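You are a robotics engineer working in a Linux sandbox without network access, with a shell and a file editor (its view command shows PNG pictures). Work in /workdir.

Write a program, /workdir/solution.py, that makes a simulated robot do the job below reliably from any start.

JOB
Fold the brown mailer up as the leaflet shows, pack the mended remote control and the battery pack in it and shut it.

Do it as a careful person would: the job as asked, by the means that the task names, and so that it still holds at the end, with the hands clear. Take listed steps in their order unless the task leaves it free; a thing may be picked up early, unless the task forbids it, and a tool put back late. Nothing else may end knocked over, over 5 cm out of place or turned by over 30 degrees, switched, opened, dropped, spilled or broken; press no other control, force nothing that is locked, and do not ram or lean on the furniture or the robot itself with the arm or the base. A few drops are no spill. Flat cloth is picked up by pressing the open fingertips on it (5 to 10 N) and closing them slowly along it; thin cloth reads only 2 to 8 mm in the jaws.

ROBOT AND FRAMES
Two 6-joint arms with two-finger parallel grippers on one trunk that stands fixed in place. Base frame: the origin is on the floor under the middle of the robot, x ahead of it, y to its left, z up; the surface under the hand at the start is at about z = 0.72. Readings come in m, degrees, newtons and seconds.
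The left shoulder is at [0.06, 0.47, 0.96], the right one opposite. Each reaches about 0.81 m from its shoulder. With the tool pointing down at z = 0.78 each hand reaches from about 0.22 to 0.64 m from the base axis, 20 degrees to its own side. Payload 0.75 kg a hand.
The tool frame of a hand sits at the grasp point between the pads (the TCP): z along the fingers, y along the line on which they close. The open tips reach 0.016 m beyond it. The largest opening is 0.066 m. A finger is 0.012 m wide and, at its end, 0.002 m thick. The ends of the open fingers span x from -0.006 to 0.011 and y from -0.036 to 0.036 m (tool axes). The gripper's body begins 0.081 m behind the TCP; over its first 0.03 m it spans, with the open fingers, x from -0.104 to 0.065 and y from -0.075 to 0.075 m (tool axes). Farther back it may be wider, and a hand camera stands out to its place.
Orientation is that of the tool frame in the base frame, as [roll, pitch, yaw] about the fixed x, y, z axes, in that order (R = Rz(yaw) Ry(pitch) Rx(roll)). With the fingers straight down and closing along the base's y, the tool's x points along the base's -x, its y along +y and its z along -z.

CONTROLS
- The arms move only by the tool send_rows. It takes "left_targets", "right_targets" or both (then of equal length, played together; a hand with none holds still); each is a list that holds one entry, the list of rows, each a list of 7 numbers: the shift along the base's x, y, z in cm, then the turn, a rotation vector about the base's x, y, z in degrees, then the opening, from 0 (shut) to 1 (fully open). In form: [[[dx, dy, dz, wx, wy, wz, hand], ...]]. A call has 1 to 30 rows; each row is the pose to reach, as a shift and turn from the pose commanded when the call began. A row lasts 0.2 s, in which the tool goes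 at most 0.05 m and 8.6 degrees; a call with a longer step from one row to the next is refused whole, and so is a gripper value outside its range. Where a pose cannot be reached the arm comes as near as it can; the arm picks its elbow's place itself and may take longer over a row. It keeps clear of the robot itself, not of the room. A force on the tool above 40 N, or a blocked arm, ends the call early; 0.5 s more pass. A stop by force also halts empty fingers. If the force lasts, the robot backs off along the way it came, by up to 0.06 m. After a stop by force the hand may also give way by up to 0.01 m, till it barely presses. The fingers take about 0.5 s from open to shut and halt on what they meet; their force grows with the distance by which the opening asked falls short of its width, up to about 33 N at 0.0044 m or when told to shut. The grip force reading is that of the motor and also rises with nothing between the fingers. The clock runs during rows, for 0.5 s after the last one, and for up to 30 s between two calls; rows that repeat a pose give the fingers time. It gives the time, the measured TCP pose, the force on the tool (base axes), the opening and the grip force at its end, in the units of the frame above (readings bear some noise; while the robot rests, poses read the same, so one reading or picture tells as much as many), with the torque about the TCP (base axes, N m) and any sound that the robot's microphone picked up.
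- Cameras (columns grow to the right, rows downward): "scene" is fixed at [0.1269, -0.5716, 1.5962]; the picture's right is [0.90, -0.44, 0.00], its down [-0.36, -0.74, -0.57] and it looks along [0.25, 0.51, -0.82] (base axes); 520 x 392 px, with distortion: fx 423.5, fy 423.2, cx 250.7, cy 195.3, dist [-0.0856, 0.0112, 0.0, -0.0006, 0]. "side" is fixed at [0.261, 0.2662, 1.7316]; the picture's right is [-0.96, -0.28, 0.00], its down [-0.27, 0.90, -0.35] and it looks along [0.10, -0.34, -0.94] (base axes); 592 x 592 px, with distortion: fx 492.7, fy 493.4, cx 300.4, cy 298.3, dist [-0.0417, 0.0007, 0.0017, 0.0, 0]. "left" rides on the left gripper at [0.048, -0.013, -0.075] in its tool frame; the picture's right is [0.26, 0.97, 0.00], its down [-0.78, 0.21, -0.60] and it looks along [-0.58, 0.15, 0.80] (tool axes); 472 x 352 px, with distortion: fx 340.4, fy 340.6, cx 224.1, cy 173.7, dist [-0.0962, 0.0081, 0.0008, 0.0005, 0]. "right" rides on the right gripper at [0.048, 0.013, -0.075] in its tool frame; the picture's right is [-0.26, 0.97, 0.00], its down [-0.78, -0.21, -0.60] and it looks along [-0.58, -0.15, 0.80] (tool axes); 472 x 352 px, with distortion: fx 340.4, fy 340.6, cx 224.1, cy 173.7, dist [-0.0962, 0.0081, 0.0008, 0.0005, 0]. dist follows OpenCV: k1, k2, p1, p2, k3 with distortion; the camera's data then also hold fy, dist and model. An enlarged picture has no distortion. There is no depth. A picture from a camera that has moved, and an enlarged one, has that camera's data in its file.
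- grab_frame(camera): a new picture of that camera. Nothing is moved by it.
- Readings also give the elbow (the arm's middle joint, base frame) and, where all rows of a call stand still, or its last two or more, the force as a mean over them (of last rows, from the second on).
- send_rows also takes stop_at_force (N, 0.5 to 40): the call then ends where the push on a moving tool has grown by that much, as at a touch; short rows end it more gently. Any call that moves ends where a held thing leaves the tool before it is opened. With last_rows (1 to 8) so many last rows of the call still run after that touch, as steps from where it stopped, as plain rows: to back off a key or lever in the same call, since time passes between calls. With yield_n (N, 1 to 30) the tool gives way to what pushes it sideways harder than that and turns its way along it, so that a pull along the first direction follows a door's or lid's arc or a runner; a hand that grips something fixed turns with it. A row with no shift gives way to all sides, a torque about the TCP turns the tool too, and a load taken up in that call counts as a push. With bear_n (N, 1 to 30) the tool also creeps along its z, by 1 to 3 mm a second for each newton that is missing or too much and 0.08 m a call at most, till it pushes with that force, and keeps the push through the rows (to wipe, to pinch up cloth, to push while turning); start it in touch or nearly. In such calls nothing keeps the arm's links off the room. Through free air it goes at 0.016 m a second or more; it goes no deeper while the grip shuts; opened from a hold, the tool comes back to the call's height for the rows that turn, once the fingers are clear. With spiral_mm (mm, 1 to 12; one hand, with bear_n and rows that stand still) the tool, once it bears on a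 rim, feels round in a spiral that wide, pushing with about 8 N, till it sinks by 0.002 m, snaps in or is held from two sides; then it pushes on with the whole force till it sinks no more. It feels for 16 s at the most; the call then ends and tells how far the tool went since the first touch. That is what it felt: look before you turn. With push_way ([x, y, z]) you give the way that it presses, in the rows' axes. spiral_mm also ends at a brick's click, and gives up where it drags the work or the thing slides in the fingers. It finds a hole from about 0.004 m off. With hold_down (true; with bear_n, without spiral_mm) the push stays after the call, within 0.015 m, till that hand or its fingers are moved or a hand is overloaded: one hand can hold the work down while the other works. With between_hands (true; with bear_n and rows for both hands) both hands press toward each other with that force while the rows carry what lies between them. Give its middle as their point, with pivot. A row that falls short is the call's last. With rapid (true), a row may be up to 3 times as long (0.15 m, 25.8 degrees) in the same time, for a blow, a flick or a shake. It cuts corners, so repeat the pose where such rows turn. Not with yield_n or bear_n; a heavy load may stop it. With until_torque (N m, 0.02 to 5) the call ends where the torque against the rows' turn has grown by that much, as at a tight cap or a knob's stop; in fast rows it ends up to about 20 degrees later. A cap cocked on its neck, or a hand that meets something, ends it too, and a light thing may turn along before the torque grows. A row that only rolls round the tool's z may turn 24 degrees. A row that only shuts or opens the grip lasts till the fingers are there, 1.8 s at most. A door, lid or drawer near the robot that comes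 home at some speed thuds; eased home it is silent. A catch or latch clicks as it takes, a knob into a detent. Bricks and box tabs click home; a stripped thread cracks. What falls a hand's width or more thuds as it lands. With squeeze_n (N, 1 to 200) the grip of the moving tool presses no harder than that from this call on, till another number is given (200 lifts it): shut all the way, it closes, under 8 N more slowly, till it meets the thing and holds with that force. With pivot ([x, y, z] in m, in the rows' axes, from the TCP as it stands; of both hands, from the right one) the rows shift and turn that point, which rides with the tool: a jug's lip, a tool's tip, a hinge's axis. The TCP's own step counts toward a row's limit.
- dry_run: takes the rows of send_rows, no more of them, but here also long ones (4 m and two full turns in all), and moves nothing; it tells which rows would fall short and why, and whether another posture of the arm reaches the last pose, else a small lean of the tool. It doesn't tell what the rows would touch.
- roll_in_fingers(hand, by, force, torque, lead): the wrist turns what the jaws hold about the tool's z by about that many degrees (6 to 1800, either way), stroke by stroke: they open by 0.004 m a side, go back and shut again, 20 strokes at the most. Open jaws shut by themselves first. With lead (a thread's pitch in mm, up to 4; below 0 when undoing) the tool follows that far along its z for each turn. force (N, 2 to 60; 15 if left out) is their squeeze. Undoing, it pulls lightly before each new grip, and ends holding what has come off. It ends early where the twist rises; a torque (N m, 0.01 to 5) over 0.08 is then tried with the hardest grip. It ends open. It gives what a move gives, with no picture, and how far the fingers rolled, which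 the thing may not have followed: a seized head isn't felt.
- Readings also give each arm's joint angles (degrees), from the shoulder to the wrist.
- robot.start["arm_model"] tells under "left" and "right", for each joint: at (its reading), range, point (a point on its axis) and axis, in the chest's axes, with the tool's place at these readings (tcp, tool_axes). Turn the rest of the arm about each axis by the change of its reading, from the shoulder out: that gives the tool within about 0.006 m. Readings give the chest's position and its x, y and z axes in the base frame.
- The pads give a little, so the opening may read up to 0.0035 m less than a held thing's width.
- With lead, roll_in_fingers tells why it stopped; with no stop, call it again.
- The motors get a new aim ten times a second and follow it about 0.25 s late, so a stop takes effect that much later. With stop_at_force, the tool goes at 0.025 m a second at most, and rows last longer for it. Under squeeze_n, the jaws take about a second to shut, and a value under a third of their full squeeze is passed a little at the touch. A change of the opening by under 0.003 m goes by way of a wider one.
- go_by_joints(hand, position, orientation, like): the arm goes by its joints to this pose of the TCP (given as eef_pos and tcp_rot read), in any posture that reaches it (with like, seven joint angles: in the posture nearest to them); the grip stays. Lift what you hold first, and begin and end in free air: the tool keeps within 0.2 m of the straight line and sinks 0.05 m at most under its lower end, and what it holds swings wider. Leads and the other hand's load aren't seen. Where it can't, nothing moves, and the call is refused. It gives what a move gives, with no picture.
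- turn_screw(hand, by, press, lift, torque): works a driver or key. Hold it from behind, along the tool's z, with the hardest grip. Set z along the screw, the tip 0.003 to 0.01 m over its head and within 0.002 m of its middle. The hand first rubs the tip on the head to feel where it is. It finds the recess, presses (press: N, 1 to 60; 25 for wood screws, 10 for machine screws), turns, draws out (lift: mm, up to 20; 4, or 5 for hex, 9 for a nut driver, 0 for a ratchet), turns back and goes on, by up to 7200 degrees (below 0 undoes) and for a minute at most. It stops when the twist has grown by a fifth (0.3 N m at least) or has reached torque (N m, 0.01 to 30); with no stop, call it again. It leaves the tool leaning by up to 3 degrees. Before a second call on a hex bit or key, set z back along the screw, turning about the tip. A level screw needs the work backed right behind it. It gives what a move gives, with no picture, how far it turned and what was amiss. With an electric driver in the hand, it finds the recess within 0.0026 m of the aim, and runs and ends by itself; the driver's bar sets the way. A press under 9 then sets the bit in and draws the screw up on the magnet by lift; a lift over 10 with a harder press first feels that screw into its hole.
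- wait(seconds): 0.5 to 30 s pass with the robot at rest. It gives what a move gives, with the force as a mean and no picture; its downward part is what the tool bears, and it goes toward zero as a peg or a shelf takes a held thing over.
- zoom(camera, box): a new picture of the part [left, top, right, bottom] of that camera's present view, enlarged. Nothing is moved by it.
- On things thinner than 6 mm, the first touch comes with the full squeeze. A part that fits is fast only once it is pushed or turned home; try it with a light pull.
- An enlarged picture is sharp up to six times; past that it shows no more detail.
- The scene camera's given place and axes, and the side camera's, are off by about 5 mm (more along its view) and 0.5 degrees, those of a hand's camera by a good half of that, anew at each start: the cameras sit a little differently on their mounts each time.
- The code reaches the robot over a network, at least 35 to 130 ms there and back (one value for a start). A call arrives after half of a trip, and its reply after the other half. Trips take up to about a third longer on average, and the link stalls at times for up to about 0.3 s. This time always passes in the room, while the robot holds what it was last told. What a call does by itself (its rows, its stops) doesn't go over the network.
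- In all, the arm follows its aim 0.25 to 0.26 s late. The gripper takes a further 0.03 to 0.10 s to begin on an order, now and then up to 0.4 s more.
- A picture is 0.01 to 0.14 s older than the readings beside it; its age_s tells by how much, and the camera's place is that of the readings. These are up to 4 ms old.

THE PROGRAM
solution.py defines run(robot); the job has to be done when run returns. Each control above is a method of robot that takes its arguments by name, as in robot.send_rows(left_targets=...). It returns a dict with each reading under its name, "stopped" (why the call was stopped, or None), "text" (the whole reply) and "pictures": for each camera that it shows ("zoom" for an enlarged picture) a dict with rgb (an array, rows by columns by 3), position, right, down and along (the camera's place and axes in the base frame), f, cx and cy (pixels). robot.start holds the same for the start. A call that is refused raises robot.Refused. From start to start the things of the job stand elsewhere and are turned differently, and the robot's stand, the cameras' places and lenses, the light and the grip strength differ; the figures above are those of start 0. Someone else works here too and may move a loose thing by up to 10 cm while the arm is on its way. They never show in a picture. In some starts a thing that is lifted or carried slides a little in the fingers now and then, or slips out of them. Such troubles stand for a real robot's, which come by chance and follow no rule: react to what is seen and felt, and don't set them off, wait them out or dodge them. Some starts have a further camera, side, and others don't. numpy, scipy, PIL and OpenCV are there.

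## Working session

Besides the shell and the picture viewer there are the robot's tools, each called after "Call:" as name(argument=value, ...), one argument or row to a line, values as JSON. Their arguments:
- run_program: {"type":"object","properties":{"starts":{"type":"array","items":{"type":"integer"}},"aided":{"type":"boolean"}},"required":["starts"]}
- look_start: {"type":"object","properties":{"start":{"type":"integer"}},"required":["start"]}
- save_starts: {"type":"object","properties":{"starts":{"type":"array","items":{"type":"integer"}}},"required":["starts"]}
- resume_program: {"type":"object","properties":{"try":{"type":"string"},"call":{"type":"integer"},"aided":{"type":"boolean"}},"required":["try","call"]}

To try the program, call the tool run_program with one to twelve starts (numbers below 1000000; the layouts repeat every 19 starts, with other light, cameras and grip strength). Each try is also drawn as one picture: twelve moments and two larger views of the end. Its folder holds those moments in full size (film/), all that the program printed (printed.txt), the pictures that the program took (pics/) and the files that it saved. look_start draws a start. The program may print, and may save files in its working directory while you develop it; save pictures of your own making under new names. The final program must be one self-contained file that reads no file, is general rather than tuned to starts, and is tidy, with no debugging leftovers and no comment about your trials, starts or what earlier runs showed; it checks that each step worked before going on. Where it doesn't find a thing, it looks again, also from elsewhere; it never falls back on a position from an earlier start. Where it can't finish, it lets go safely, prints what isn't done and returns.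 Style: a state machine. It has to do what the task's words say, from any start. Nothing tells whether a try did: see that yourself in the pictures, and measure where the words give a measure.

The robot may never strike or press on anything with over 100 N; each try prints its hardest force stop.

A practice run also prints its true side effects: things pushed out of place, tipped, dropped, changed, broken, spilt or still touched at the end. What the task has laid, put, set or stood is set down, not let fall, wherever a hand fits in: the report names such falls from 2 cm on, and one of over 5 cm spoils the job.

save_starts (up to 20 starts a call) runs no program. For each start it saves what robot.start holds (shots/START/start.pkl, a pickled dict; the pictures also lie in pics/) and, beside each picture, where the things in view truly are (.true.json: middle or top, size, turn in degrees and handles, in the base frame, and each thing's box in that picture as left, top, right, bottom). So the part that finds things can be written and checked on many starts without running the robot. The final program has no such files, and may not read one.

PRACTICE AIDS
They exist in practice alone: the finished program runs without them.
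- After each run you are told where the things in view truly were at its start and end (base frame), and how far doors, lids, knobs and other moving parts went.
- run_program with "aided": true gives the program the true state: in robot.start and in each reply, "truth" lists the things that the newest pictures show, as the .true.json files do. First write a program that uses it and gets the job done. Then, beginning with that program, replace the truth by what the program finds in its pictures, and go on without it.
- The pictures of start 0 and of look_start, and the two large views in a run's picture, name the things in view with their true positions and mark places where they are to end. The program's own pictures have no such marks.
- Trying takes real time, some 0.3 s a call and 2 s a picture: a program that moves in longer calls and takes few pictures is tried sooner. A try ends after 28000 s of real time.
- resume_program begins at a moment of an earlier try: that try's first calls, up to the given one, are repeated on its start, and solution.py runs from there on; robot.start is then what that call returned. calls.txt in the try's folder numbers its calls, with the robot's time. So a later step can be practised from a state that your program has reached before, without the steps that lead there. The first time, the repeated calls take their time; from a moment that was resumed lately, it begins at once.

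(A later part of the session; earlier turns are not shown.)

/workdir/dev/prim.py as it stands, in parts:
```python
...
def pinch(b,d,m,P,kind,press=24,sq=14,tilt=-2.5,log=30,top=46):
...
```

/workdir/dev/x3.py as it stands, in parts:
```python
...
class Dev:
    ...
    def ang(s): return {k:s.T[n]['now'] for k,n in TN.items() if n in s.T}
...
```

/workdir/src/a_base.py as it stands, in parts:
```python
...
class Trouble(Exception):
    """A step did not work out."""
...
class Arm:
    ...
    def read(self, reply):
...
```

```bash
cd /workdir && cat dev/x3.py dev/cal0.py dev/prim.py dev/e37.py dev/mk.py
```

```text
import pickle, time, base64
from PIL import Image
np.set_printoptions(precision=1,suppress=True,linewidth=170)
TN={'front':'front wall','back':'back wall','lid':'lid','flap':'tuck flap'}
for s_,n_ in ((1,'right'),(-1,'left')):
    for a_,b_ in (('front ear','front ear'),('back ear','back ear'),('wing','lid wing'),('outer','outer wall'),('top','wall top'),('inner','inner wall')): TN[a_,s_]=n_+' '+b_
def short(n): return n if isinstance(n,str) else ('R' if n[1]>0 else 'L')+''.join(w[0] for w in n[0].split())
class Dev:
    def __init__(s,body):
        s.b=body; s.r=body.robot; s.T={}; s.fresh=set(); s.upd(s.r.start); s.k=0; s.cams={}; s.calls=0
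        for k,p in s.r.start.get('pictures',{}).items(): s.cams[k]={a:v for a,v in p.items() if a!='rgb'}; s.cams[k]['shape']=p['rgb'].shape[:2]
        take=body.take
        def take2(reply):
            take(reply); s.upd(reply)
            for line in reply['text'].split('\n'):
                if any(w in line.lower() for w in ('click','thud','sound','crack','heard','short','reach')): print('   TEXT',line[:260])
        body.take=take2
    def upd(s,r):
        if r.get('truth'): s.fresh=set()
        for t in r.get('truth',[]) or []: n=t['name'].replace('brown mailer ',''); s.T[n]=t; s.fresh.add(n)
    def save(s,name,p):
        s.k+=1; name='v%02d_%s'%(s.k,name)
        Image.fromarray(p['rgb']).save(name+'.png')
        pickle.dump({'cam':{k:v for k,v in p.items() if k!='rgb'},'T':s.T,'fresh':s.fresh,'read':{k:v for k,v in s.b.reply.items() if k not in('pictures',)}},open(name+'.pkl','wb'))
    def grab(s,cam,name=''):
        r=s.r.grab_frame(camera=cam); s.upd(r); p=r['pictures'][cam]; s.save(name,p); return p
    def zoom(s,cam,P,half,name=''):
        c=s.cams[cam]
        d=np.array(P)-c['position']; z=d@c['along']
        x,y=d@c['right']/z,d@c['down']/z; k=1+c['dist'][0]*(x*x+y*y)
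        u=c['cx']+c['f']*x*k; v=c['cy']+c['f']*y*k; w=half*c['f']/z
        H,W=c['shape']; hh=w*H/W
        r=s.r.zoom(camera=cam,box=[int(max(0,u-w)),int(max(0,v-hh)),int(min(W,u+w)),int(min(H,v+hh))]); s.upd(r); p=r['pictures']['zoom']
        s.save(name,p); return p
    def ang(s): return {k:s.T[n]['now'] for k,n in TN.items() if n in s.T}
    def angles(s):
        m=s.T['brown mailer']
        return ' '.join(short(k)+('=' if TN[k] in s.fresh else '~')+'%.0f'%v for k,v in s.ang().items() if abs(v)>0.5)+' | %.1f %.1f %.1f z%.0f t%s'%(*np.array(s.pose())*[1000,1000,1],m['centre'][2]*1000-721,m['tilt'])
    def pose(s):
        F=panel_frames(s.ang()); A=[[0,0]]; B=[s.T['brown mailer']['centre'][:2]]
        for k,n in TN.items():
            if n not in s.fresh: continue
            par,pt,out,poly=PANELS[k]; q=par; ok=True
            while q!='base': ok&=TN[q] in s.fresh; q=PANELS[q][0]
            if not ok: continue
            p=np.array([*pt,1.5])
            if not isinstance(k,str) and k[0] not in('outer','top','inner'): continue
            R,t=F[k]; A.append((R@p+t)[:2]/1000); B.append(s.T[n]['pivot'][:2])
            P=np.array(poly); c=np.r_[(P.min(0)+P.max(0))/2,1.5]
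            if k in('front','back','lid') or k[0] in('outer','top'): A.append((R@c+t)[:2]/1000); B.append(s.T[n]['centre'][:2])
        A=np.array(A);B=np.array(B); a=A-A.mean(0); b=B-B.mean(0); y0=np.radians(s.T['brown mailer']['yaw'])
        yaw=np.arctan2((a[:,0]*b[:,1]-a[:,1]*b[:,0]).sum()+0.001*np.sin(y0),(a*b).sum()+0.001*np.cos(y0))
        o=B.mean(0)-rot_z(yaw)[:2,:2]@A.mean(0); return o[0],o[1],np.degrees(yaw)
    def st(s,arm,m,tag=''):
        F=m.axes@np.diag([-arm.side,1,1]); print(tag,arm.name[0],'tip',(arm.pose()[0]-m.origin)@F*1000,'miss',arm.miss()@F*1000,'F',arm.force@F,'op %.1f'%(arm.opening*1000),'|',s.angles())
    def mark(s,name,extra=None):
        s.b.take(s.r.wait(seconds=0.5))
        pickle.dump(dict(arms={h:a.__dict__ for h,a in s.b.arms.items()},T=s.T,cams=s.cams,extra=extra,clock=s.b.reply['clock']),open('mark_%s.pkl'%name,'wb')); print('MARK',name,s.b.reply['clock'])
def setup(robot):
    b=Body(robot); d=Dev(b); d.extra=None
    if STATE:
        S=pickle.loads(base64.b64decode(STATE))
        for h,a in b.arms.items(): a.lost=False; a.__dict__.update(S['arms'][h])
        d.T=dict(S['T'],**d.T); d.cams=S['cams']; d.extra=S['extra']
    return b,d
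def tipzoom(d,arm,name=''):
    r=d.r.zoom(camera=arm.name,box=[60,120,400,300]); d.upd(r); d.save(name,r['pictures']['zoom'])
CAL0={'right': [[-0.00499, 0.00428, 0.00296, 0.00844, -0.01452, -0.00649], [-0.0027, 5e-05, 0.00134, 0.00377, -0.00235, -0.00055], [0.00165, 0.00043, 0.00041, -0.00617, -0.00014, -0.0004]], 'left': [[-0.02201, 0.0028, -0.00053, 0.07062, -0.01118, -0.09817], [-0.00062, -0.00262, 0.00064, 0.0058, -0.00218, -0.00245], [0.00237, 0.00062, -0.00347, -0.00318, 0.0014, -0.00251]]}
def cal0(b):
    for h,a in b.arms.items(): a.offsets,a.stand,a.mount=map(np.array,CAL0[h])
V=lambda *a: np.array(a,float)
def drag(b,d,m,goal,press=7,mu=0.4,P=V(128,20,4.5),ax=stance(10,60,0)):
    m.put(*d.pose()); arms=(b.left,b.right)
    b.go(*[Stroke(a,m).fly(P+40*Z,ax,0).move(P+8*Z) for a in arms])
    b.play(*[Stroke(a,m).move(P,step=4).move(push=-press*Z) for a in arms])
    ws=[Stroke(a,m) for a in arms]; p0=np.array([*m.origin[:2],m.yaw]); n=int(max(np.linalg.norm(p0[:2]-goal[:2])/0.01,abs(p0[2]-goal[2])/3))+1
    for k in range(1,n+1):
        m.put(*(p0+(np.array(goal)-p0)*k/n))
        for w in ws: p,R=Stroke(w.arm,m).world(P,ax); w.to(p,R,push=press*(mu*unit(p-w.tip)-Z))
    b.play(*ws)
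    for a in arms: d.st(a,m,'dragged')
    b.play(*[Stroke(a,m).move(push=0*Z).shift(5*Z).shift(V(40,0,60)) for a in arms]); print(d.angles()); m.put(*d.pose())
def park(b,m,arm): return Stroke(arm,m).fly(V(280,-20,150),stance(0,60,0))
def steps(b,d,ws,k,m=None,pic=None):
    rows=[w.rows for w in ws]
    for i in range(0,len(rows[0]),k):
        for w,r in zip(ws,rows): w.rows=r[i:i+k]; w.q=w.rows[-1][0]
        ok=b.play(*ws)
        if pic: pic()
        if m: d.st(ws[0].arm,m,'  %d'%i)
        else: print('      ',[round(w.arm.opening*1000,1) for w in ws],d.angles())
        if not ok: return False
    return True
def onwall(a,x,r,sy=1,off=6):
    a=np.radians(a); return np.array([x,sy*(59+r*np.cos(a)+off*np.sin(a)),1.5+r*np.sin(a)-off*np.cos(a)])
def pinch3(b,d,m,P,E,n,ax,top=45,press=18,sq=9,tilt=-2.9,span=62.5,log=30):
    m.put(*d.pose())
    about=np.cross(-n,Z); low=5*abs(ax[2,0]); A=E+n*(span+1)+(3+low)*Z
    def pose(a,half): T=turn(about,a); return A-T@n*(half+1),T@ax
    p,Q=pose(tilt,33); out=[]
    def rec(t):
        w=Stroke(P,m); te=np.degrees(w.frame.T@log_turn(P.pose()[1]@w.R.T))*-P.side
        print('   %s op%.1f z%.1f te%.1f'%(t,P.opening*1000,w.local(P.pose()[0])[2],te@about),d.angles())
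    b.go(Stroke(P,m).fly(p+40*Z,Q,1).move(p+7*Z),within=0.0007)
    b.play(Stroke(P,m).move(p,step=4).move(push=-press*Z)); rec('P')
    b.play(Stroke(P,m).move(*pose(tilt,31.5),grip=60/66).stay(),squeeze_n=sq); rec('S')
    u=Stroke(P,m)
    for a in np.arange(tilt+0.8,2,1): u.move(*pose(a,31),grip=52/66)
    for a in np.arange(5,top+1,5): u.move(*pose(a,31))
    steps(b,d,[u],log); ok=P.opening>0.054
    T=turn(about,top)
    b.play(Stroke(P,m).move(*pose(top,33),grip=1,push=-4*Z).stay().move(push=0*Z).shift(8*Z-3*n).shift(50*Z-10*n),squeeze_n=200); rec('off')
    if P.lost: b.place(P,*P.pose())
    return ok
def hold(b,d,m,arm,P,ax,press=15,grip=0,other=None):
    P=P+(3+5*abs(ax[2,0]))*Z; b.go(Stroke(arm,m).fly(P+80*Z,ax,grip).move(P+8*Z),*([other] if other else []),within=0.003)
    b.play(Stroke(arm,m).move(P,step=4).move(push=-press*Z))
def unhold(b,m,arm): b.play(Stroke(arm,m).move(push=0*Z).shift(6*Z).shift(V(20,0,80)))
def nrm(a,sy=1): a=np.radians(a); return V(0,-sy*np.sin(a),np.cos(a))
def moment(a,rest,k=0.006): return k*max(0,min(a-rest,0.43*a+8))
def fork(t,x=62,r=193):
    el=np.interp(t,[12,25,40,60,80,100,120,140,160,176],[26,15,8,5,0,0,-8,-14,-23,-35]); lag=np.interp(t,[60,120,176],[0,15,0]); be=np.interp(t,[25,60],[-8,0])
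    w=np.interp(t,[150,176],[28,18]); x=x+np.interp(t,[150,176],[0,5])
    Q=turn(X,t)@stance(be,el,-90+lag); u=Q[:,1]*np.sign(Q[:,1]@nrm(t))
    return dict(point=onwall(t,x,r,off=2+max(0,20*np.tan(np.radians(el-5))))+u*w/2,axes=Q,grip=w/66)
def mom(a,rest,top,My=0.25): return My*np.clip((a-rest)/max(14,top-rest),0,1)
def edgefork(t,x=25,deep=12):
    w=np.interp(t,[20,35,50],[66,40,26])
    p=onwall(t,x,61,-1,1.5)+V(0,1,-deep) if t<90 else onwall(t,x,61-deep,-1,1.5)
    return dict(point=p+V(0,w/2,0),grip=w/66)
def onear(al,sy,e=43,z=13,off=6):
    a=np.radians(al); return np.array([95+e*np.cos(a)+off*np.sin(a),sy*(59-e*np.sin(a)+off*np.cos(a)),z])
def earpose(al,sy):
    be=np.interp(al,[0,45,90,125,160],[18,16,0,-8,-10] if sy>0 else [-8,-8,0,2,10]); el=np.interp(al,[45,90,125,160],[38,45,47,47] if sy>0 else [40,44,44,38])
    return dict(point=onear(al,sy,off=np.interp(al,[0,60,125,160],[9,5,5,7])),axes=stance(be,el,-90 if sy>0 else np.interp(al,[0,90],[-35,-90])))
def earn(al,sy): a=np.radians(al); return V(-np.sin(a),-sy*np.cos(a),0)
def ear(b,d,m,arm,sy,a0=-12,top=142,dwell=5,log=30):
    m.moving='back ear' if sy>0 else 'front ear'
    f=earpose(a0-10,sy); b.go(Stroke(arm,m).fly(f['point']+V(50,sy*5,45),f['axes'],0).move(f['point']+V(25,0,4)).move(f['point']),within=0.002)
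    w=Stroke(arm,m)
    for al in np.linspace(a0,top,16): w.move(**earpose(al,sy),push=mom(al,a0,0,0.09)/0.043*earn(al,sy),degrees=15)
    steps(b,d,[w.stay(dwell)],log,m)
    w=Stroke(arm,m)
    for al in np.linspace(top-12,66,6): w.move(**earpose(al,sy),push=mom(al,78,top,0.09)/0.043*earn(al,sy),degrees=15)
    b.play(w.shift(V(30,0,15))); m.angles[m.moving,-arm.side]=78; m.moving=''; d.st(arm,m,'ear')
def chain(o,t,i,r,off):
    a=np.radians([o,o+t,o+t+i]); L=V(61.2,6.7,r); return V(98.2+L@np.cos(a)+off*np.sin(a[2]),0,1.5+L@np.sin(a)-off*np.cos(a[2]))
def upright(b,d,m,arm,f0,b0):
    m.moving='front'; ax=stance(0,58,0); p=onwall(f0,25,49,-1,1.5)
    def ef(t,w=30): return dict(point=onwall(t,25,49,-1,1.5)+V(0,w/2-max(0,12/np.tan(np.radians(t))),0),grip=w/66)
    p=ef(f0-8,44)['point']; b.go(Stroke(arm,m).shift(V(20,0,70)).fly(p+V(30,0,70),ax,44/66).move(p),within=0.002)
    w=Stroke(arm,m)
    for t in np.linspace(f0,95,6): w.move(**ef(t),push=2*Y)
    b.play(w.stay(8)); d.st(arm,m,'front in')
    b.play(Stroke(arm,m).move(**ef(75,36),push=0*Z).shift(V(25,0,60))); m.angles['front']=84; d.st(arm,m,'front off')
    m.moving='back'; ax=stance(26,30,-80); p=onwall(b0-6,78,42,1,8)
    b.go(Stroke(arm,m).move(V(170,-10,110)).fly(V(200,110,75),ax,0).move(p+V(50,22,15)).move(p),within=0.002)
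    w=Stroke(arm,m)
    for t in np.linspace(b0,96,4): w.move(onwall(t,78,42,1,6),push=-2*Y)
    b.play(w.stay(8)); d.st(arm,m,'back in'); d.grab('scene')
    b.play(Stroke(arm,m).move(p,push=0*Z).move(p+V(50,22,15)).move(V(200,110,75))); m.angles['back']=84; m.moving=''; d.st(arm,m,'back off')
def pair(u,v): n=max(len(u.rows),len(v.rows)); u.stay(n-len(u.rows)); v.stay(n-len(v.rows))
def align(a,b):
    c=np.cross(unit(a),unit(b)); s=np.linalg.norm(c); return spin(c/s*np.arctan2(s,unit(a)@unit(b))) if s>1e-9 else np.eye(3)
LEAN=8
def both(b,d,m,arms,T,us,k=30):
    ws=[Stroke(a,m) for a in arms]
    for u in us:
        for w in ws: w.move(**sidepose(T,u),degrees=15)
        n=max(len(w.rows) for w in ws)
        for w in ws: w.stay(n-len(w.rows))
    return steps(b,d,ws,k,m)
def pinchD(b,d,m,P,beta=33,top=52,press=22,sq=16,tilt=-2.9,k=0.5,log=30,gap=3,yaw=2.0):
    m.put(*d.pose()); be=np.radians(beta); n=V(-np.sin(be),np.cos(be),0); wd=V(np.cos(be),np.sin(be),0)
    A=V(154,-55.2-gap+67*n[1]-5*wd[1],3); ax=turn(np.cross(-n,Z),tilt)@tool_axes(-Z,n)
    if ax[:,0]@wd>0: ax=ax@np.diag([-1,-1,1])
    c=turn(np.cross(-n,Z),tilt)@n; span=67-gap/n[1]; B0=A-c*span+5*wd; H=V(159.4,0,1.5)
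    def pose(t,half=None):
        B=H+turn(-Y,t)@(B0-H); T=turn(-Y,k*t); At=A+5*abs((T@wd)[2])*Z; T=align(T@(B0-A),B-At)@T
        T=turn(T@Z,yaw*np.interp(t,[0,6,35,50],[0,1,1,0.3]))@T
        half=(np.linalg.norm(B-At)-1.2)/2 if half is None else half
        return At-T@c*(half+1),T@ax
    p,Q=pose(0,33)
    b.go(Stroke(P,m).fly(p+40*Z,Q,1).move(p+7*Z),within=0.0007)
    b.play(Stroke(P,m).move(p,step=4).move(push=-press*Z))
    b.play(Stroke(P,m).move(*pose(0),grip=59/66).stay(),squeeze_n=sq)
    u=Stroke(P,m)
    for a in np.arange(1.5,10,2): u.move(*pose(a),grip=48/66)
    for a in np.arange(16,top+1,6): u.move(*pose(a))
    steps(b,d,[u],log); ok=P.opening>0.052
    b.play(Stroke(P,m).move(*pose(top,33),grip=1,push=-4*Z).stay().move(push=0*Z).shift(8*Z-3*n).shift(50*Z-10*n-10*X),squeeze_n=200); print('pinchD',ok,d.angles())
    if P.lost: b.place(P,*P.pose())
    return ok
def back1(b,d,m,L,R,r0,goal=V(0.39,0,-90)):
    m.put(*d.pose()); H=V(-25,-20,3); HA=stance(10,48,-90); m.moving='flap,lid,back,wing'
    hold(b,d,m,L,H-3*Z,HA,press=17); m.put(*d.pose())
    f=fork(r0-1); p=f['point']-4*Z
    b.go(Stroke(R,m).fly(p+V(45,0,70),f['axes'],28/66).move(p+V(36,0,4)))
    w=Stroke(R,m).move(p,step=12)
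    for t in np.arange(16,107,6): w.move(**fork(t),push=moment(t,12,0.004)/193*1000*nrm(t),degrees=12)
    for t in (94,82,72,62): w.move(**fork(t),push=moment(t,46,0.004)/193*1000*nrm(t),degrees=15)
    b.play(w); d.st(R,m,'up')
    u,v=Stroke(L,m),Stroke(R,m); p0=np.array([*m.origin[:2],m.yaw]); n=8
    for k in range(1,n+1):
        m.put(*(p0+(goal-p0)*k/n)); p,Q=Stroke(L,m).world(H,HA); u.to(p,Q,push=10*(0.4*unit(p-u.tip)-Z))
        f=fork(62); v.to(*Stroke(R,m).world(f['point'],f['axes']))
    b.play(u,v)
    b.play(Stroke(L,m).move(push=-10*Z),Stroke(R,m).move(**fork(46),push=0*Z,degrees=10).shift(V(50,0,0),grip=0.6).shift(V(30,0,0)).move(V(170,80,150)))
    b.play(Stroke(L,m).move(push=0*Z).shift(6*Z).shift(V(20,0,80)).shift(V(130,0,20))); m.angles.update(back=45,lid=5); m.moving=''; print('back1',d.angles())
def front(b,d,m,L,R,r0,F=18):
    m.put(*d.pose()); ax=stance(0,58,0); p=edgefork(r0)['point']-6*Y; p[2]=max(p[2],8); m.moving='front'
    hold(b,d,m,L,V(22,5,0),stance(15,58,30),press=16,other=Stroke(R,m).fly(p+V(60,0,60),ax,1)); m.put(*d.pose())
    b.go(Stroke(R,m).move(p))
    def force(t,r0,top): a=np.radians(t); return mom(t,r0,top,0.3)/55*1000*(nrm(t,-1)+np.interp(t,[0,90,100,115,150],[0.5,0,0,0.8,0.1])*V(0,np.cos(a),-np.sin(a)))
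    w=Stroke(R,m).move(**edgefork(r0),push=3*Y)
    for t in np.linspace(r0+5,112,14): w.move(**edgefork(t),push=force(t,r0,45))
    b.play(w); d.st(R,m,112)
    b.play(Stroke(L,m).move(push=0*Z).shift(6*Z).shift(V(45,15,75)).shift(V(70,0,10))); d.st(R,m,112)
    w=Stroke(R,m)
    for t in np.linspace(118,150,6): w.move(**edgefork(t),push=force(t,r0,45))
    b.play(w.move(push=F*unit(V(0,0.3,-1))).stay(10)); d.st(R,m,'press')
    w=Stroke(R,m)
    for t in np.linspace(146,104,6): w.move(**edgefork(t),push=mom(t,88,150)/49*1000*unit(V(0,0.3,-1)))
    b.play(w.move(onwall(84,25,49,-1,1.5)+V(0,8,3),grip=44/66,push=0*Z).shift(V(20,0,50)).shift(V(80,0,30))); m.angles['front']=86; m.moving=''; print('front',d.angles())
def back2(b,d,m,L,R,r0,F=18):
    m.put(*d.pose()); f=fork(r0); p=f['point']-4*nrm(r0)
    hold(b,d,m,L,V(154,0,0),stance(0,46,0),press=18,grip=1,other=Stroke(R,m).fly(V(220,100,170),f['axes'],0.6)); m.put(*d.pose())
    b.go(Stroke(R,m).move(p+V(45,0,0))); m.moving='flap,lid,back,wing'
    w=Stroke(R,m).move(p,step=15)
    for t in np.linspace(r0+8,140,13): w.move(**fork(t),push=mom(t,r0,95,0.3)/193*1000*nrm(t),degrees=15)
    b.play(w); d.st(R,m,'over'); m.put(*d.pose())
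    ax=stance(28,50,0)
    b.play(Stroke(L,m).move(push=0*Z).shift(6*Z).shift(V(30,20,60),grip=0).move(V(150,75,90),ax).move(onwall(128,25,48,off=30)).move(onwall(128,25,48,off=10))); d.st(L,m,'above')
    u,v=Stroke(L,m),Stroke(R,m)
    for t in np.linspace(130,152,5):
        u.move(onwall(t,25,48,off=5.5),push=0.3/48*1000*(nrm(t)-2*Z)/3,degrees=15); v.move(**fork(min(t+6,151)),push=0*Z,degrees=15); pair(u,v)
    u.move(push=F*unit(V(0,-0.05,-1))).stay(2); b.play(u,v); b.take(b.robot.wait(seconds=9)); d.st(L,m,'press')
    u,v=Stroke(L,m),Stroke(R,m)
    u.move(onwall(148,25,48,off=6),push=-5*Z).move(onwall(140,25,48,off=12),push=0*Z).move(onwall(130,25,48,off=40)).move(V(120,110,110)); v.move(**fork(150)).move(**fork(146)).move(**fork(140))
    b.play(u,v)
    w=Stroke(R,m)
    for t in np.linspace(132,90,6): w.move(**fork(t),push=mom(t,88,150)/193*1000*nrm(t),degrees=15)
    b.play(w.shift(V(50,0,0),grip=0.8).shift(V(60,0,0))); m.angles.update(back=86,lid=8); m.moving=''; d.st(R,m,'back')
def pinch(b,d,m,P,kind,press=24,sq=14,tilt=-2.5,log=30,top=46):
    m.put(*d.pose())
    if kind=='side':
        be=np.radians(33); n=V(-np.sin(be),np.cos(be),0); A=V(154,-4.7,3); ax=tool_axes(-Z,n); wd=V(n[1],-n[0],0)
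        if ax[:,0]@wd>0: ax=ax@np.diag([-1,-1,1])
        H,axis,corner,k,yaw,top=V(159.4,0,1.5),-Y,5*wd,0.5,2.0,top+4
    elif kind=='back':
        T=turn(Z,-4); n=T@-Y; ax=T@stance(0,95,0); A=V(107,117.2,3)+63.5*n; H,axis,corner,k,yaw=V(0,59,1.5),X,0*X,1,0
    else:
        n=Y; ax=stance(0,80,0); A=V(70,-120,3)+63.5*n; H,axis,corner,k,yaw=V(0,-59,1.5),-X,0*X,1,0
    T0=turn(np.cross(-n,Z),tilt); c=T0@n; ax=T0@ax
    def pose(t,half):
        B0=A-c*(2*half+3)+corner; B=H+turn(axis,t)@(B0-H); T=turn(axis,k*t); At=A+5*abs((T@ax)[2,0])*Z; T=align(T@(B0-A),B-A-(At-A)*(k<1))@T
        T=turn(T@Z,yaw*np.interp(t,[0,6,35,50],[0,1,1,0.3]))@T
        return At-T@c*(half+1-(np.linalg.norm(B0-A)-np.linalg.norm(B-A))/2),T@ax
    p,Q=pose(0,33)
    b.go(Stroke(P,m).fly(p+40*Z,Q,1).move(p+7*Z),within=0.0007)
    b.play(Stroke(P,m).move(p,step=4).move(push=-press*Z))
    b.play(Stroke(P,m).move(*pose(0,31),grip=60/66).stay().move(*pose(0,30),grip=45/66).stay(2),squeeze_n=sq); o0=P.opening*1000; ok=o0>54; ops=[o0]
    if ok:
        for angles,f in (((1.5,3.5,6,9,14,20,26),13 if kind=='side' else 10),(np.linspace(32,top,4),9 if kind=='side' else 8)):
            u=Stroke(P,m)
            for a in angles: u.move(*pose(a,o0/2),degrees=8)
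            b.play(u,squeeze_n=f); print('    %.1f'%(P.opening*1000),d.angles())
        ok=P.opening*1000>o0-8
    else: top=0
    o1=P.opening*1000; p,Q=pose(top,o0/2)
    b.play(Stroke(P,m).move(p-Q[:,1]*np.sign(Q[:,1]@n)*(33-o1/2),Q,grip=1,push=-4*Z).stay().move(push=0*Z).shift(8*Z-3*n).shift(50*Z-10*n-10*X*(kind=='side')),squeeze_n=200); print('pinch',kind,ok,'%.1f %.1f'%(o0,o1),d.angles())
    if P.lost: b.place(P,*P.pose())
    return ok
def front(b,d,m,L,R,r0,F=18):
    m.put(*d.pose()); ax=stance(0,58,0); p=edgefork(r0)['point']-6*Y; p[2]=max(p[2],8); m.moving='front'; HA=stance(15,58,30)
    hold(b,d,m,L,V(22,0,0),HA,press=16,other=Stroke(R,m).fly(p+V(60,0,60),ax,1)); m.put(*d.pose())
    b.go(Stroke(R,m).move(p))
    def stroke(w,angles,r0,top):
        for t in angles:
            a=np.radians(t); w.move(**edgefork(t),push=mom(t,r0,top,0.3)/55*1000*nrm(t,-1)+3*max(0,np.cos(a))*V(0,np.cos(a),-np.sin(a)))
        return w
    w=stroke(Stroke(R,m).move(**edgefork(r0),push=3*Y),np.linspace(r0+5,100,12),r0,45)
    stroke(w,(85,70,55),48,100); w.move(edgefork(48)['point']-4*Y,push=0*Z); b.play(w)
    H=V(18,28,5.5); b.play(Stroke(L,m).move(push=0*Z).shift(8*Z).move(H+8*Z).stay().move(H,step=4).move(push=-15*Z))
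    b.play(stroke(Stroke(R,m),np.linspace(48,150,13),48,100).move(push=F*unit(V(0,0.15,-1))).stay(2)); b.take(b.robot.wait(seconds=9)); d.st(R,m,150)
    w=stroke(Stroke(R,m),np.linspace(144,90,6),88,150)
    b.play(w.shift(-10*Y,push=0*Z).shift(V(20,0,50)).shift(V(80,0,30))); m.angles['front']=86; m.moving=''
    b.play(Stroke(L,m).move(push=0*Z).shift(6*Z).shift(V(20,0,80)).move(V(156,0,120))); print('front',d.angles())
def tries(b,d,m,P,kind,key):
    for k in range(3):
        if pinch(b,d,m,P,kind) or d.ang()[key]>9: return
def run(robot):
    b,d=setup(robot); cal0(b); L,R=b.left,b.right; m=Mailer(*d.pose())
    d.angles0=d.angles; d.angles=lambda:' '.join(w for w in d.angles0().split() if w[:2] in('fr','ba','Rt','Lt','Ri','Li','li') or w[0] in 'z3')
    tries(b,d,m,R,'back','back'); b.play(Stroke(R,m).shift(V(90,0,30)))
    back1(b,d,m,L,R,max(11,d.ang()['back']),goal=V(0.385,0,-90))
    tries(b,d,m,R,'front','front'); d.mark('d')
    front(b,d,m,L,R,max(10,d.ang()['front'])); back2(b,d,m,L,R,np.clip(d.ang()['back'],38,52))
    A=d.angles; d.angles=lambda:' '.join(w for w in d.angles0().split() if w[:2] in('fr','ba','Rf','Lf','Rb','Lb') or w[0] in 'z3')
    m.put(*d.pose()); hold(b,d,m,L,V(154,0,0),stance(0,46,0),press=18,grip=1); d.mark('e'); m.put(*d.pose())
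    ear(b,d,m,R,1); ear(b,d,m,R,-1)
    unhold(b,m,L); hold(b,d,m,R,V(154,0,0),stance(0,46,0),press=18,grip=1); m.put(*d.pose())
    ear(b,d,m,L,1); ear(b,d,m,L,-1); m.put(*d.pose())
    upright(b,d,m,L,80,80); unhold(b,m,R); b.play(park(b,m,L),park(b,m,R)); d.grab('side'); print(d.angles0()); d.mark('g'); d.angles=A
    tries(b,d,m,R,'side',('top',1)); b.play(park(b,m,R)); tries(b,d,m,L,'side',('top',-1)); b.play(park(b,m,L)); d.grab('side'); print(d.angles0()); d.mark('h')
import sys,glob,base64,pickle,re
# mk.py exp.py [run mark]
src=''.join(open(f).read() for f in sorted(glob.glob('/workdir/src/[a-y]_*.py')))
st=''
if len(sys.argv)>2:
    D=glob.glob('/workdir/runs/%03d_*'%int(sys.argv[2]))[0]; raw=open(D+'/mark_%s.pkl'%sys.argv[3],'rb').read(); st=base64.b64encode(raw).decode()
    t=pickle.loads(raw)['clock']; print(D.split('/')[-1],'clock',t,[l.strip()[:50] for l in open(D+'/calls.txt') if ' wait' in l and any(abs(float(x)-t)<0.7 for x in re.findall(r'\d+\.\d+',l)[:2])])
f=open("/workdir/solution.py","w"); f.write(src+'\nSTATE=%r\n'%st+open('/workdir/dev/x3.py').read()+open('/workdir/dev/cal0.py').read()+open('/workdir/dev/prim.py').read()+open(sys.argv[1]).read()); f.close()
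import os; os.system('python3 /workdir/dev/dry.py')
```

View /workdir/runs/002_start2/leaf.png

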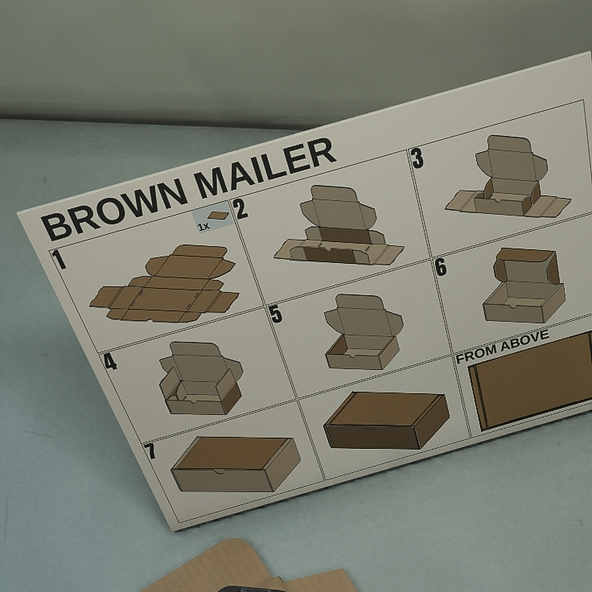

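```bash
cd /workdir && ls runs/058_start0 runs/058_start0/film | head -60; cat runs/058_start0/printed.txt | head -60; cat dev/geo.py | head -80; tail -40 dev/prim_old.py
```

```text
runs/058_start0:
calls.txt
film
film.png
mark_d.pkl
mark_e.pkl
mark_g.pkl
mark_h.pkl
pics
printed.txt
solution.py
v01_.pkl
v01_.png
v02_.pkl
v02_.png
v03_.pkl
v03_.png

runs/058_start0/film:
00_15s.png
01_32s.png
02_49s.png
03_70s.png
04_89s.png
05_107s.png
06_129s.png
07_166s.png
08_199s.png
09_241s.png
10_269s.png
11_307s.png
    44.3 326.0 3.7 z1
    43.2 324.8 z1
pinch back False 60.7 43.2 324.2 z0
    43.5 329.2 z1
    42.6 329.1 z1
pinch back False 61.6 42.6 328.3 z1
    44.3 back=2 334.0 z1
    43.6 back=2 334.2 z1
pinch back False 61.9 43.6 back=2 332.9 z1
up r tip [ 60.5 139.  177.4] miss [-0.4 -0.1 -0.3] F [ 1.9 -2.2  2.4] op 27.8 | back=2 332.8 z0
back1 back=2 378.1 z1
    59.1 front=23 back=2 374.4 z0
    58.5 front=41 back=2 374.4 z0
pinch front True 60.1 58.5 front=15 back=2 376.1 z1
MARK d 101.9
150 r tip [24.6 -9.1 26.7] miss [-0.4 -4.8 -0.6] F [-4.7 -2.  13.9] op 26.3 | front=146 back=2 lid=-1 382.6 z0
front front=86 back=2 lid~-1 383.0 z2
over r tip [  65.7 -104.2  114.8] miss [ 0.3 -6.2 -3.5] F [-0.3  1.3  1.4] op 27.9 | front=86 back=2 lid~-1 Lt=1 382.7 z1
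above l tip [23.1 38.4 47.9] miss [-1.9  1.1  2.4] F [-3.9  4.8 -2.4] op 0.0 | front=86 back=2 lid=-1 Lt=1 384.3 z2
press l tip [38.4  8.8  6.4] miss [ 13.4 -10.4 -22.5] F [-1.9  2.6  8.8] op 0.0 | front=86 back=2 lid=-1 Lt=1 383.9 z0
back r tip [172.5  47.1 196.3] miss [ 0.5 -0.   0. ] F [-1.1  4.3 -2.1] op 53.1 | front~86 back=2 lid=-1 Lt=1 383.9 z2
MARK e 177.8
  0 r tip [61.9 33.4 15.1] miss [-2.9  5.6  2.1] F [ 3.1 -2.7  2.7] op 0.2 | front=86 back=2 Rfe=-12 Lfe=-12 383.9 z1
ear r tip [145.9  22.   26.8] miss [-1.2  0.2 -1.2] F [-1.3  3.5 -3.5] op 0.2 | front=86 back~2 Rfe=-12 Lfe=-12 383.9 z1
  0 r tip [ 62.9 -32.   12.3] miss [-1.9 -4.2 -0.7] F [ 1.9 -1.2  1.8] op 0.2 | front=83 back=2 Rfe=146 Lfe=-12 384.0 z1
ear r tip [146.7 -22.6  28.1] miss [-0.4 -0.8  0.1] F [-1.5  1.9 -3.5] op 0.2 | front=83 back~2 Rfe=78 Lfe=-12 384.0 z1
  0 l tip [64.7 31.9 14.1] miss [-0.1  4.   1.1] F [ 2.8 -4.1  1.4] op 0.0 | front=83 back=2 Rfe=78 Lfe=-12 384.3 z1
ear l tip [147.1  23.9  28. ] miss [ 0.1  2.2 -0. ] F [-1.4  2.6 -2.5] op 0.0 | front=83 back~2 Rfe=78 Lfe=-12 384.3 z1
  0 l tip [ 63.4 -32.5  12.7] miss [-1.4 -4.7 -0.3] F [ 3.  -2.1  2.4] op 0.0 | front=83 back=2 Rfe=78 Lfe=147 384.2 z1
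ear l tip [147.6 -20.5  28.3] miss [0.5 1.2 0.3] F [-1.5  2.4 -4. ] op 0.0 | front=83 back~2 Rfe=78 Lfe=78 384.2 z1
front in l tip [ 26.1 -41.4  49.8] miss [ 1.1 -0.2 -0.7] F [ 3.5 -6.   1.6] op 30.5 | front=92 back=2 Rfe=78 Lfe=78 385.1 z1
front off l tip [ 50.9 -56.7 108.8] miss [0.9 1.7 0.4] F [-2.6  2.2 -2.5] op 35.8 | front=87 back=2 Rfe=78 Lfe=78 385.3 z1
back in l tip [75.2 56.  45.2] miss [-2.8 -4.6  1.3] F [-1.9  5.  -2.9] op 0.0 | front~87 back=2 Rfe=78 Lfe=78 385.3 z1
back off l tip [201.  113.6  77.4] miss [1.  3.6 2.4] F [-1.6  6.  -3.3] op 0.0 | front=87 back~2 Rfe=78 Lfe~78 385.4 z1
front~87 back~2 lid~-1 Rfe=78 Rw=1 Rt=1 Lfe=78 Lt=1 | 385.5 -5.7 -90.9 z2 t1
MARK g 264.6
    61.3 front=87 back=2 lid~-1 Rt=17 Ri=12 Lt=1 383.7 z0
    58.9 front=87 back=2 lid~-1 Rt=40 Ri=13 Lt=1 383.6 z0
pinch side True 62.5 58.9 front=87 back=2 lid~-1 Rt=15 Ri=-1 Lt=1 383.7 z2
    58.8 front=87 back=2 lid~-1 Rt=15 Ri=-1 Lt=18 Li=12 379.4 z0
    56.2 front=87 back=2 lid~-1 Rt=15 Ri=-1 Lt=43 Li=12 379.3 z0
pinch side True 59.6 56.2 front=87 back=2 lid~-1 Rt=15 Ri=-1 Lt=16 Li=-1 380.1 z2
front~87 back~2 lid~-1 Rfe=78 Rw=1 Rt=15 Ri=-1 Lfe=78 Lt=16 Li=-1 | 380.1 -6.0 -91.8 z2 t1
MARK h 306.6
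exec(open('/workdir/src/a_base.py').read()); exec(open('/workdir/src/b_model.py').read())
import pickle
np.set_printoptions(precision=1,suppress=True,linewidth=170)
_S=pickle.load(open('/workdir/shots/0/start.pkl','rb'))
ARM={1:Arm('right',_S),-1:Arm('left',_S)}
def boxpts(x,y,h,st=9):
    xs,ys,hs=[np.linspace(a,b,max(2,int(abs(b-a)/st)+2)) for a,b in (x,y,h)]
    G=np.stack(np.meshgrid(xs,ys,hs,indexing='ij'),-1); m=np.ones(G.shape[:3],bool); m[1:-1,1:-1,1:-1]=False
    return G[m]
_HP={}
def handpts(w,s=1):
    # tool frame, origin tip midpoint, mm ; returns pts, labels
    k=(round(w),s)
    if k in _HP: return _HP[k]
    P=[];L=[]
    for f in (1,-1):
        for h in [0,3,6,10,14,18,23,28,34,40,46,52,59,66,74,82,90]:
            hw=5+0.354*min(h,66); a=w/2+0.096*min(h,66); b=w/2+2+0.466*min(h,80)
            for x in np.linspace(-hw,hw,int(hw/4)+2):
                for y in (a,b): P.append([x,f*y,-h]); L.append('tip' if h<=10 else 'fing')
            for y in np.linspace(a,b,int((b-a)/6)+2)[1:-1]:
                for x in (-hw,hw): P.append([x,f*y,-h]); L.append('tip' if h<=10 else 'fing')
    for nm,x,y,h in (('rail',(-27,23),(-72,72),(97,122)),('body',(-32,28),(-32,32),(122,235)),('cam',(25,63),(13*s-20,13*s+20),(88,112)),('d405',(-106,-27),(-23,23),(95,140))):
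        B=boxpts(x,y,h); B[:,2]*=-1; P+=B.tolist(); L+=[nm]*len(B)
    _HP[k]=np.array(P),np.array(L); return _HP[k]
def polyd(p,poly):
    a=np.array(poly,float); b=np.roll(a,-1,0); e=b-a; d=p[:,None]-a[None]
    t=np.clip((d*e).sum(2)/((e*e).sum(1)+1e-9),0,1); dist=np.linalg.norm(d-t[...,None]*e,axis=2).min(1)
    cr=((a[None,:,1]>p[:,None,1])!=(b[None,:,1]>p[:,None,1]))&(p[:,None,0]<a[None,:,0]+(p[:,None,1]-a[None,:,1])*e[None,:,0]/(e[None,:,1]+1e-12))
    return np.where(cr.sum(1)%2==1,-dist,dist)
def W(pose,p): return np.array([pose[0],pose[1],TABLE])+(np.asarray(p)@turn(Z,pose[2]).T)/1000
POSE=(0.345,0,-90)
def cloud(s,tip,R,w,pose=None):
    pose=pose or POSE; P,L=handpts(w,s); P=P@R.T+tip
    B=turn(Z,pose[2]); arm=ARM[s]; q=arm.joints_for(W(pose,tip),B@R); room=arm.room(W(pose,tip),B@R)
    if q is not None:
        pts=arm.chain(q)[2]; e,wr=[(B.T@(v-W(pose,[0,0,0])))*1000 for v in (pts[2],pts[3])]
        ax=unit(wr-e); n1=unit(np.cross(ax,Z)); n2=np.cross(ax,n1)
        F=np.array([e+(wr-e)*t+28*(np.cos(a)*n1+np.sin(a)*n2) for t in np.linspace(0.3,1,12) for a in np.arange(6)*1.047])
        P=np.vstack([P,F]); L=np.r_[L,['fore']*len(F)]
    return P,L,room,q
def clear(s,tip,R,w,ang,pose=None,lim=12,skip=('tip',),other=None):
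    pose=pose or POSE; P,L,room,q=cloud(s,np.array(tip,float),R,w,pose); out={}
    keep=~np.isin(L,skip); P=P[keep]; L=L[keep]
    def put(n,d):
        i=d.argmin()
        if d[i]<lim: out[n]=(round(float(d[i])),str(L[i]))
    put('table',np.where(L=='fing',P[:,2]+8,P[:,2]))
    Wp=W(pose,P); put('slab',np.maximum(Wp[:,0]-0.18,Wp[:,2]-0.84)*1000)
    for n,(Rp,t) in panel_frames(ang).items():
        if abs(Rp[2,2]-1)<1e-6: continue
        p=(P-t)@Rp; m=np.abs(p[:,2]-1.5)<lim+2
        if m.any():
            d=np.full(len(P),99.); sd=polyd(p[m,:2],PANELS[n][3]); dz=p[m,2]-1.5
            d[m]=np.hypot(np.maximum(sd,0),dz)-1.5
            near=(np.abs(dz)<5)&(sd<0)
            if (dz[near]>0).any() and (dz[near]<0).any(): d[np.where(m)[0][near]]=sd[near]
            put(n if isinstance(n,str) else n[0]+'%+d'%n[1],d)
    if other is not None:
        from scipy.spatial import cKDTree
        put('hand',cKDTree(other).query(P)[0]-8)
    return room,out,(None if q is None else np.degrees(q).round())
def hand(s,az,el,roll=0):
    # az from own side toward the lid; roll 0: D405 on top; +90: D405 toward the lid
    R=turn(Z,az)@turn(Y,-el)@turn(X,-roll)@tool_axes(-X,-Y)
    if s<0: M=np.diag([-1.,1,1]); R=M@R@np.diag([1.,-1,1])
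    return R
if False:
    print(hand(1,0,0,0),hand(1,0,90,90),hand(-1,0,30,90))
def cost_of(room,out,soft={},want=8):
    c=max(0,14-room)**2*0.5
    for n,(d,l) in out.items():
        w=soft.get(n,1.0); c+=w*min(max(0,want-d),40)**2*0.2
    return c
def dp(s,frames,azs,els,rolls,soft={},pose=None,wturn=0.01,show=True):
    # frames: list of (tipfun(R)->tip, w, ang, other)
    G=[(a,e,r) for a in azs for e in els for r in rolls]; Rs=np.array([hand(s,*g) for g in G])
    tr=np.einsum('aij,bij->ab',Rs,Rs); D=np.degrees(np.arccos(np.clip((tr-1)/2,-1,1)))**2*wturn
    acc=None; back=[]; info=[]
    for tip,w,ang,*o in frames:
    m.moving='back ear' if sy>0 else 'front ear'
    f=earpose(a0-10,sy); b.go(Stroke(arm,m).fly(f['point']+V(50,sy*5,45),f['axes'],0).move(f['point']+V(25,0,4)).move(f['point']),within=0.002)
    w=Stroke(arm,m)
    for al in np.linspace(a0,top,16): w.move(**earpose(al,sy),push=mom(al,a0,0,0.09)/0.043*earn(al,sy),degrees=15)
    steps(b,d,[w.stay(dwell)],log,m)
    w=Stroke(arm,m)
    for al in np.linspace(top-12,66,6): w.move(**earpose(al,sy),push=mom(al,78,top,0.09)/0.043*earn(al,sy),degrees=15)
    b.play(w.shift(V(30,0,15))); m.angles[m.moving,-arm.side]=78; m.moving=''; d.st(arm,m,'ear')
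LEAN=8
def sidepose(T,u,y=-6):
    o,t,i,r,el,Ax,Fx,Fz=[np.interp(u,np.arange(len(T)),c) for c in T.T]; phi=o+t+i; deep=58.4-r
    ax=turn(X,np.interp(phi,[40,110],[0,LEAN]))@turn(Z,np.interp(phi,[60,140],[-8,0]))@stance(0,el,-90); e=np.radians(el); down=V(np.sin(e),0,-np.cos(e))
    B=chain(o,t,i,58.4,1.5)+V(2.2+deep*np.tan(np.radians(el-65)),0,-deep) if phi<103 else chain(o,t,i,r,np.interp(phi,[103,180,225,270],[3.7,2.5,2,1.5]))
    w=np.clip((Ax-B[0])/down[0],0,66)
    return dict(point=B+down*w/2+y*Y,axes=ax,grip=w/66,push=V(Fx,0,Fz))
def align(a,b):
    c=np.cross(unit(a),unit(b)); s=np.linalg.norm(c); return spin(c/s*np.arctan2(s,unit(a)@unit(b))) if s>1e-9 else np.eye(3)
def pinchD(b,d,m,P,beta=33,top=50,press=22,sq=15,tilt=-2.9,k=0.5,log=30,gap=3):
    m.put(*d.pose()); be=np.radians(beta); n=V(-np.sin(be),np.cos(be),0); wd=V(np.cos(be),np.sin(be),0)
    A=V(154,-55.2-gap+67*n[1]-5*wd[1],3); ax=turn(np.cross(-n,Z),tilt)@tool_axes(-Z,n)
    if ax[:,0]@wd>0: ax=ax@np.diag([-1,-1,1])
    c=turn(np.cross(-n,Z),tilt)@n; span=67-gap/n[1]; B0=A-c*span+5*wd; H=V(159.4,0,1.5)
    def pose(t,half=None):
        B=H+turn(-Y,t)@(B0-H); T=turn(-Y,k*t); At=A+5*abs((T@wd)[2])*Z; T=align(T@(B0-A),B-At)@T
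        half=(np.linalg.norm(B-At)-1.2)/2 if half is None else half
        return At-T@c*(half+1),T@ax
    p,Q=pose(0,33)
    def rec(t):
        w=Stroke(P,m); te=np.degrees(w.frame.T@log_turn(P.pose()[1]@w.R.T))*-P.side
        print('   %s op%.1f z%.1f'%(t,P.opening*1000,w.local(P.pose()[0])[2]),te,d.angles())
    b.go(Stroke(P,m).fly(p+40*Z,Q,1).move(p+7*Z),within=0.0007)
    b.play(Stroke(P,m).move(p,step=4).move(push=-press*Z)); rec('P')
    b.play(Stroke(P,m).move(*pose(0),grip=59/66).stay(),squeeze_n=sq); rec('S')
    u=Stroke(P,m)
    for a in np.arange(1.5,10,2): u.move(*pose(a),grip=50/66)
    for a in np.arange(14,top+1,6): u.move(*pose(a))
    steps(b,d,[u],log); ok=P.opening>0.054
    b.play(Stroke(P,m).move(*pose(top,33),grip=1,push=-4*Z).stay().move(push=0*Z).shift(8*Z-3*n).shift(50*Z-10*n-10*X),squeeze_n=200); rec('off')
    if P.lost: b.place(P,*P.pose())
    return ok
```

```bash
cd /workdir && python3 - <<'E'
s=open('dev/prim.py').read()
old="for angles,f in (((1.5,3.5,6,9,14,20,26),13 if kind=='side' else 10),(np.linspace(32,top,4),9 if kind=='side' else 8)):"
new="for angles,f in (((1.5,3.5,6,9,13),14),((18,23,28),12),(np.linspace(34,top,3),9)) if kind=='back' else (((1.5,3.5,6,9,14,20,26),13 if kind=='side' else 10),(np.linspace(32,top,4),9 if kind=='side' else 8)):"
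assert old in s
s=s.replace(old,new)
open('dev/prim.py','w').write(s)
e=open('dev/e37.py').read()
e=e.replace("""        if pinch(b,d,m,P,kind) or d.ang()[key]>9: return
""","""        pinch(b,d,m,P,kind,**(dict(tilt=(-2.5,-3.2,-2.0)[k],press=22,top=48) if kind=='back' else {}))
        if d.ang()[key]>9 or not hasattr(b.robot,'look') and 'dry' in str(type(b.robot)).lower(): return
    raise Trouble('pinch')
""")
open('dev/e37.py','w').write(e)
E
cat dev/dry.py; python3 dev/mk.py dev/e37.py 22 a
```

```text
# local dry run of solution.py: perfect arms, checks reach, slab, table, hand-hand
import sys,pickle,numpy as np,traceback
G={}; exec(open('/workdir/dev/geo.py').read(),G); handpts=G['handpts']
from scipy.spatial import cKDTree
N={}; exec(compile(open('/workdir/solution.py').read(),'solution.py','exec'),N)
class Rb:
    start=pickle.load(open('/workdir/shots/0/start.pkl','rb')); Refused=Exception
    def wait(s,**k): return s.start
def cloud(a,q,g):
    tip,R=a.pose(q); P,L=handpts(66*g,-a.side); return tip+P@R.T/1000,L
rows=[0]
def play(s,*ways,**o):
    n=max(len(w.rows) for w in ways); rows[0]+=n+3; worst={}
    def put(k,v,i,l=''):
        if k not in worst or v<worst[k][0]: worst[k]=(round(float(v)),i,str(l))
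    for w in ways: w.stay(n-len(w.rows))
    FR=N['panel_frames'](dict(A0,**{}) | M[0].angles)
    for i in range(n):
        for w in ways: a=w.arm; a.q=a.goal=w.rows[i][0]; a.grip=w.rows[i][1]; a.push=w.rows[i][2]; a.opening=0.066*a.grip
        C={h:cloud(a,a.q,a.grip) for h,a in s.arms.items()}
        for w in ways:
            a=w.arm; P,L=C[a.name]; h=a.name[0]; q=a.q
            put(h+'room',np.degrees(min((q-N['JOINT_LOW']).min(),(N['JOINT_HIGH']-q).min(),abs(q[4]))),i,np.degrees(q).round())
            m=(L!='tip')&(L!='fing'); z=(P[m,2]-0.72)*1000; put(h+'table',z.min(),i,L[m][z.argmin()])
            k=np.maximum(P[:,0]-0.185,P[:,2]-0.84)*1000; put(h+'slab',k.min(),i,L[k.argmin()])
            for pn,(Rp,t) in FR.items():
                if abs(Rp[2,2]-1)<1e-4: continue
                p=((P-M[0].origin)@M[0].axes*1000-t)@Rp; mm=(np.abs(p[:,2]-1.5)<9)&(L!='tip')
                if any(z in str(pn) for z in getattr(M[0],'moving','').split(',') if z): continue
                if mm.any():
                    sd=G['polyd'](p[mm,:2],N['PANELS'][pn][3]); dd=np.hypot(np.maximum(sd,0),p[mm,2]-1.5)-1.5; put(h+':'+N['short'](pn),dd.min()+4,i,L[mm][dd.argmin()])
        D=cKDTree(C['left'][0]).query(C['right'][0][::2])[0]*1000; put('hands',D.min()-4,i,C['right'][1][::2][D.argmin()])
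    bad={k:v for k,v in worst.items() if v[0]<8}
    if bad: print('line',[f.lineno for f in traceback.extract_stack() if f.filename=='solution.py'],'of',n,bad)
    return True
N['Body'].play=play; N['Body'].take=lambda s,r:None; N['Body'].settle=lambda s,*a,**k:None
D=N['Dev']
for f in ('grab','zoom','st','mark'): setattr(D,f,lambda *a,**k:None)
D.angles=lambda s:''
last=[None]; put0=N['Mailer'].put; pose0=D.pose
M=[None]; A0={}
def put(s,*p): last[0]=p; M[0]=s; put0(s,*p)
N['Mailer'].put=put; D.pose=lambda s: last[0] or pose0(s)
setup0=N['setup']
def setup(r):
    b,d=setup0(r)
    if N['STATE']: d.T=pickle.loads(N['base64'].b64decode(N['STATE']))['T']; d.fresh=set(d.T); A0.update(d.ang())
    return b,d
N['setup']=setup; N['print']=lambda *a,**k:None; N['tipzoom']=lambda *a,**k:None
try: N['run'](Rb()); print('dry ok, about %.0f s'%(rows[0]*0.2))
except Exception as e: print('DRY FAIL',repr(e),[(f.lineno,f.line[:110]) for f in traceback.extract_tb(e.__traceback__) if f.filename=='solution.py'][:2])
DRY FAIL Trouble('pinch') [(725, "tries(b,d,m,R,'back','back'); b.play(Stroke(R,m).shift(V(90,0,30)))"), (721, "raise Trouble('pinch')")]
022_start0 clock 16.3 ['12 16.3 s wait']
```

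```bash
cd /workdir && sed -i "s/ or not hasattr(b.robot,'look') and 'dry' in str(type(b.robot)).lower(): return/ or type(b.robot).__name__=='Rb': return/" dev/e37.py && python3 dev/mk.py dev/e37.py 22 a | cut -c1-250
```

```text
line [726, 630] of 29 {'rroom': (6, 3, '[ 26.  64.  67.  96.  45. 134.]'), 'rtable': (5, 3, 'rail')}
line [728, 659] of 29 {'rroom': (6, 2, '[ 22.  64.  63. 106.  64. 103.]')}
line [730, 544, 318] of 9 {'l:Lw': (7, 0, 'fing')}
line [734, 588] of 12 {'l:lid': (3, 11, 'fing'), 'l:Lw': (3, 11, 'fing')}
dry ok, about 204 s
022_start0 clock 16.3 ['12 16.3 s wait']
```

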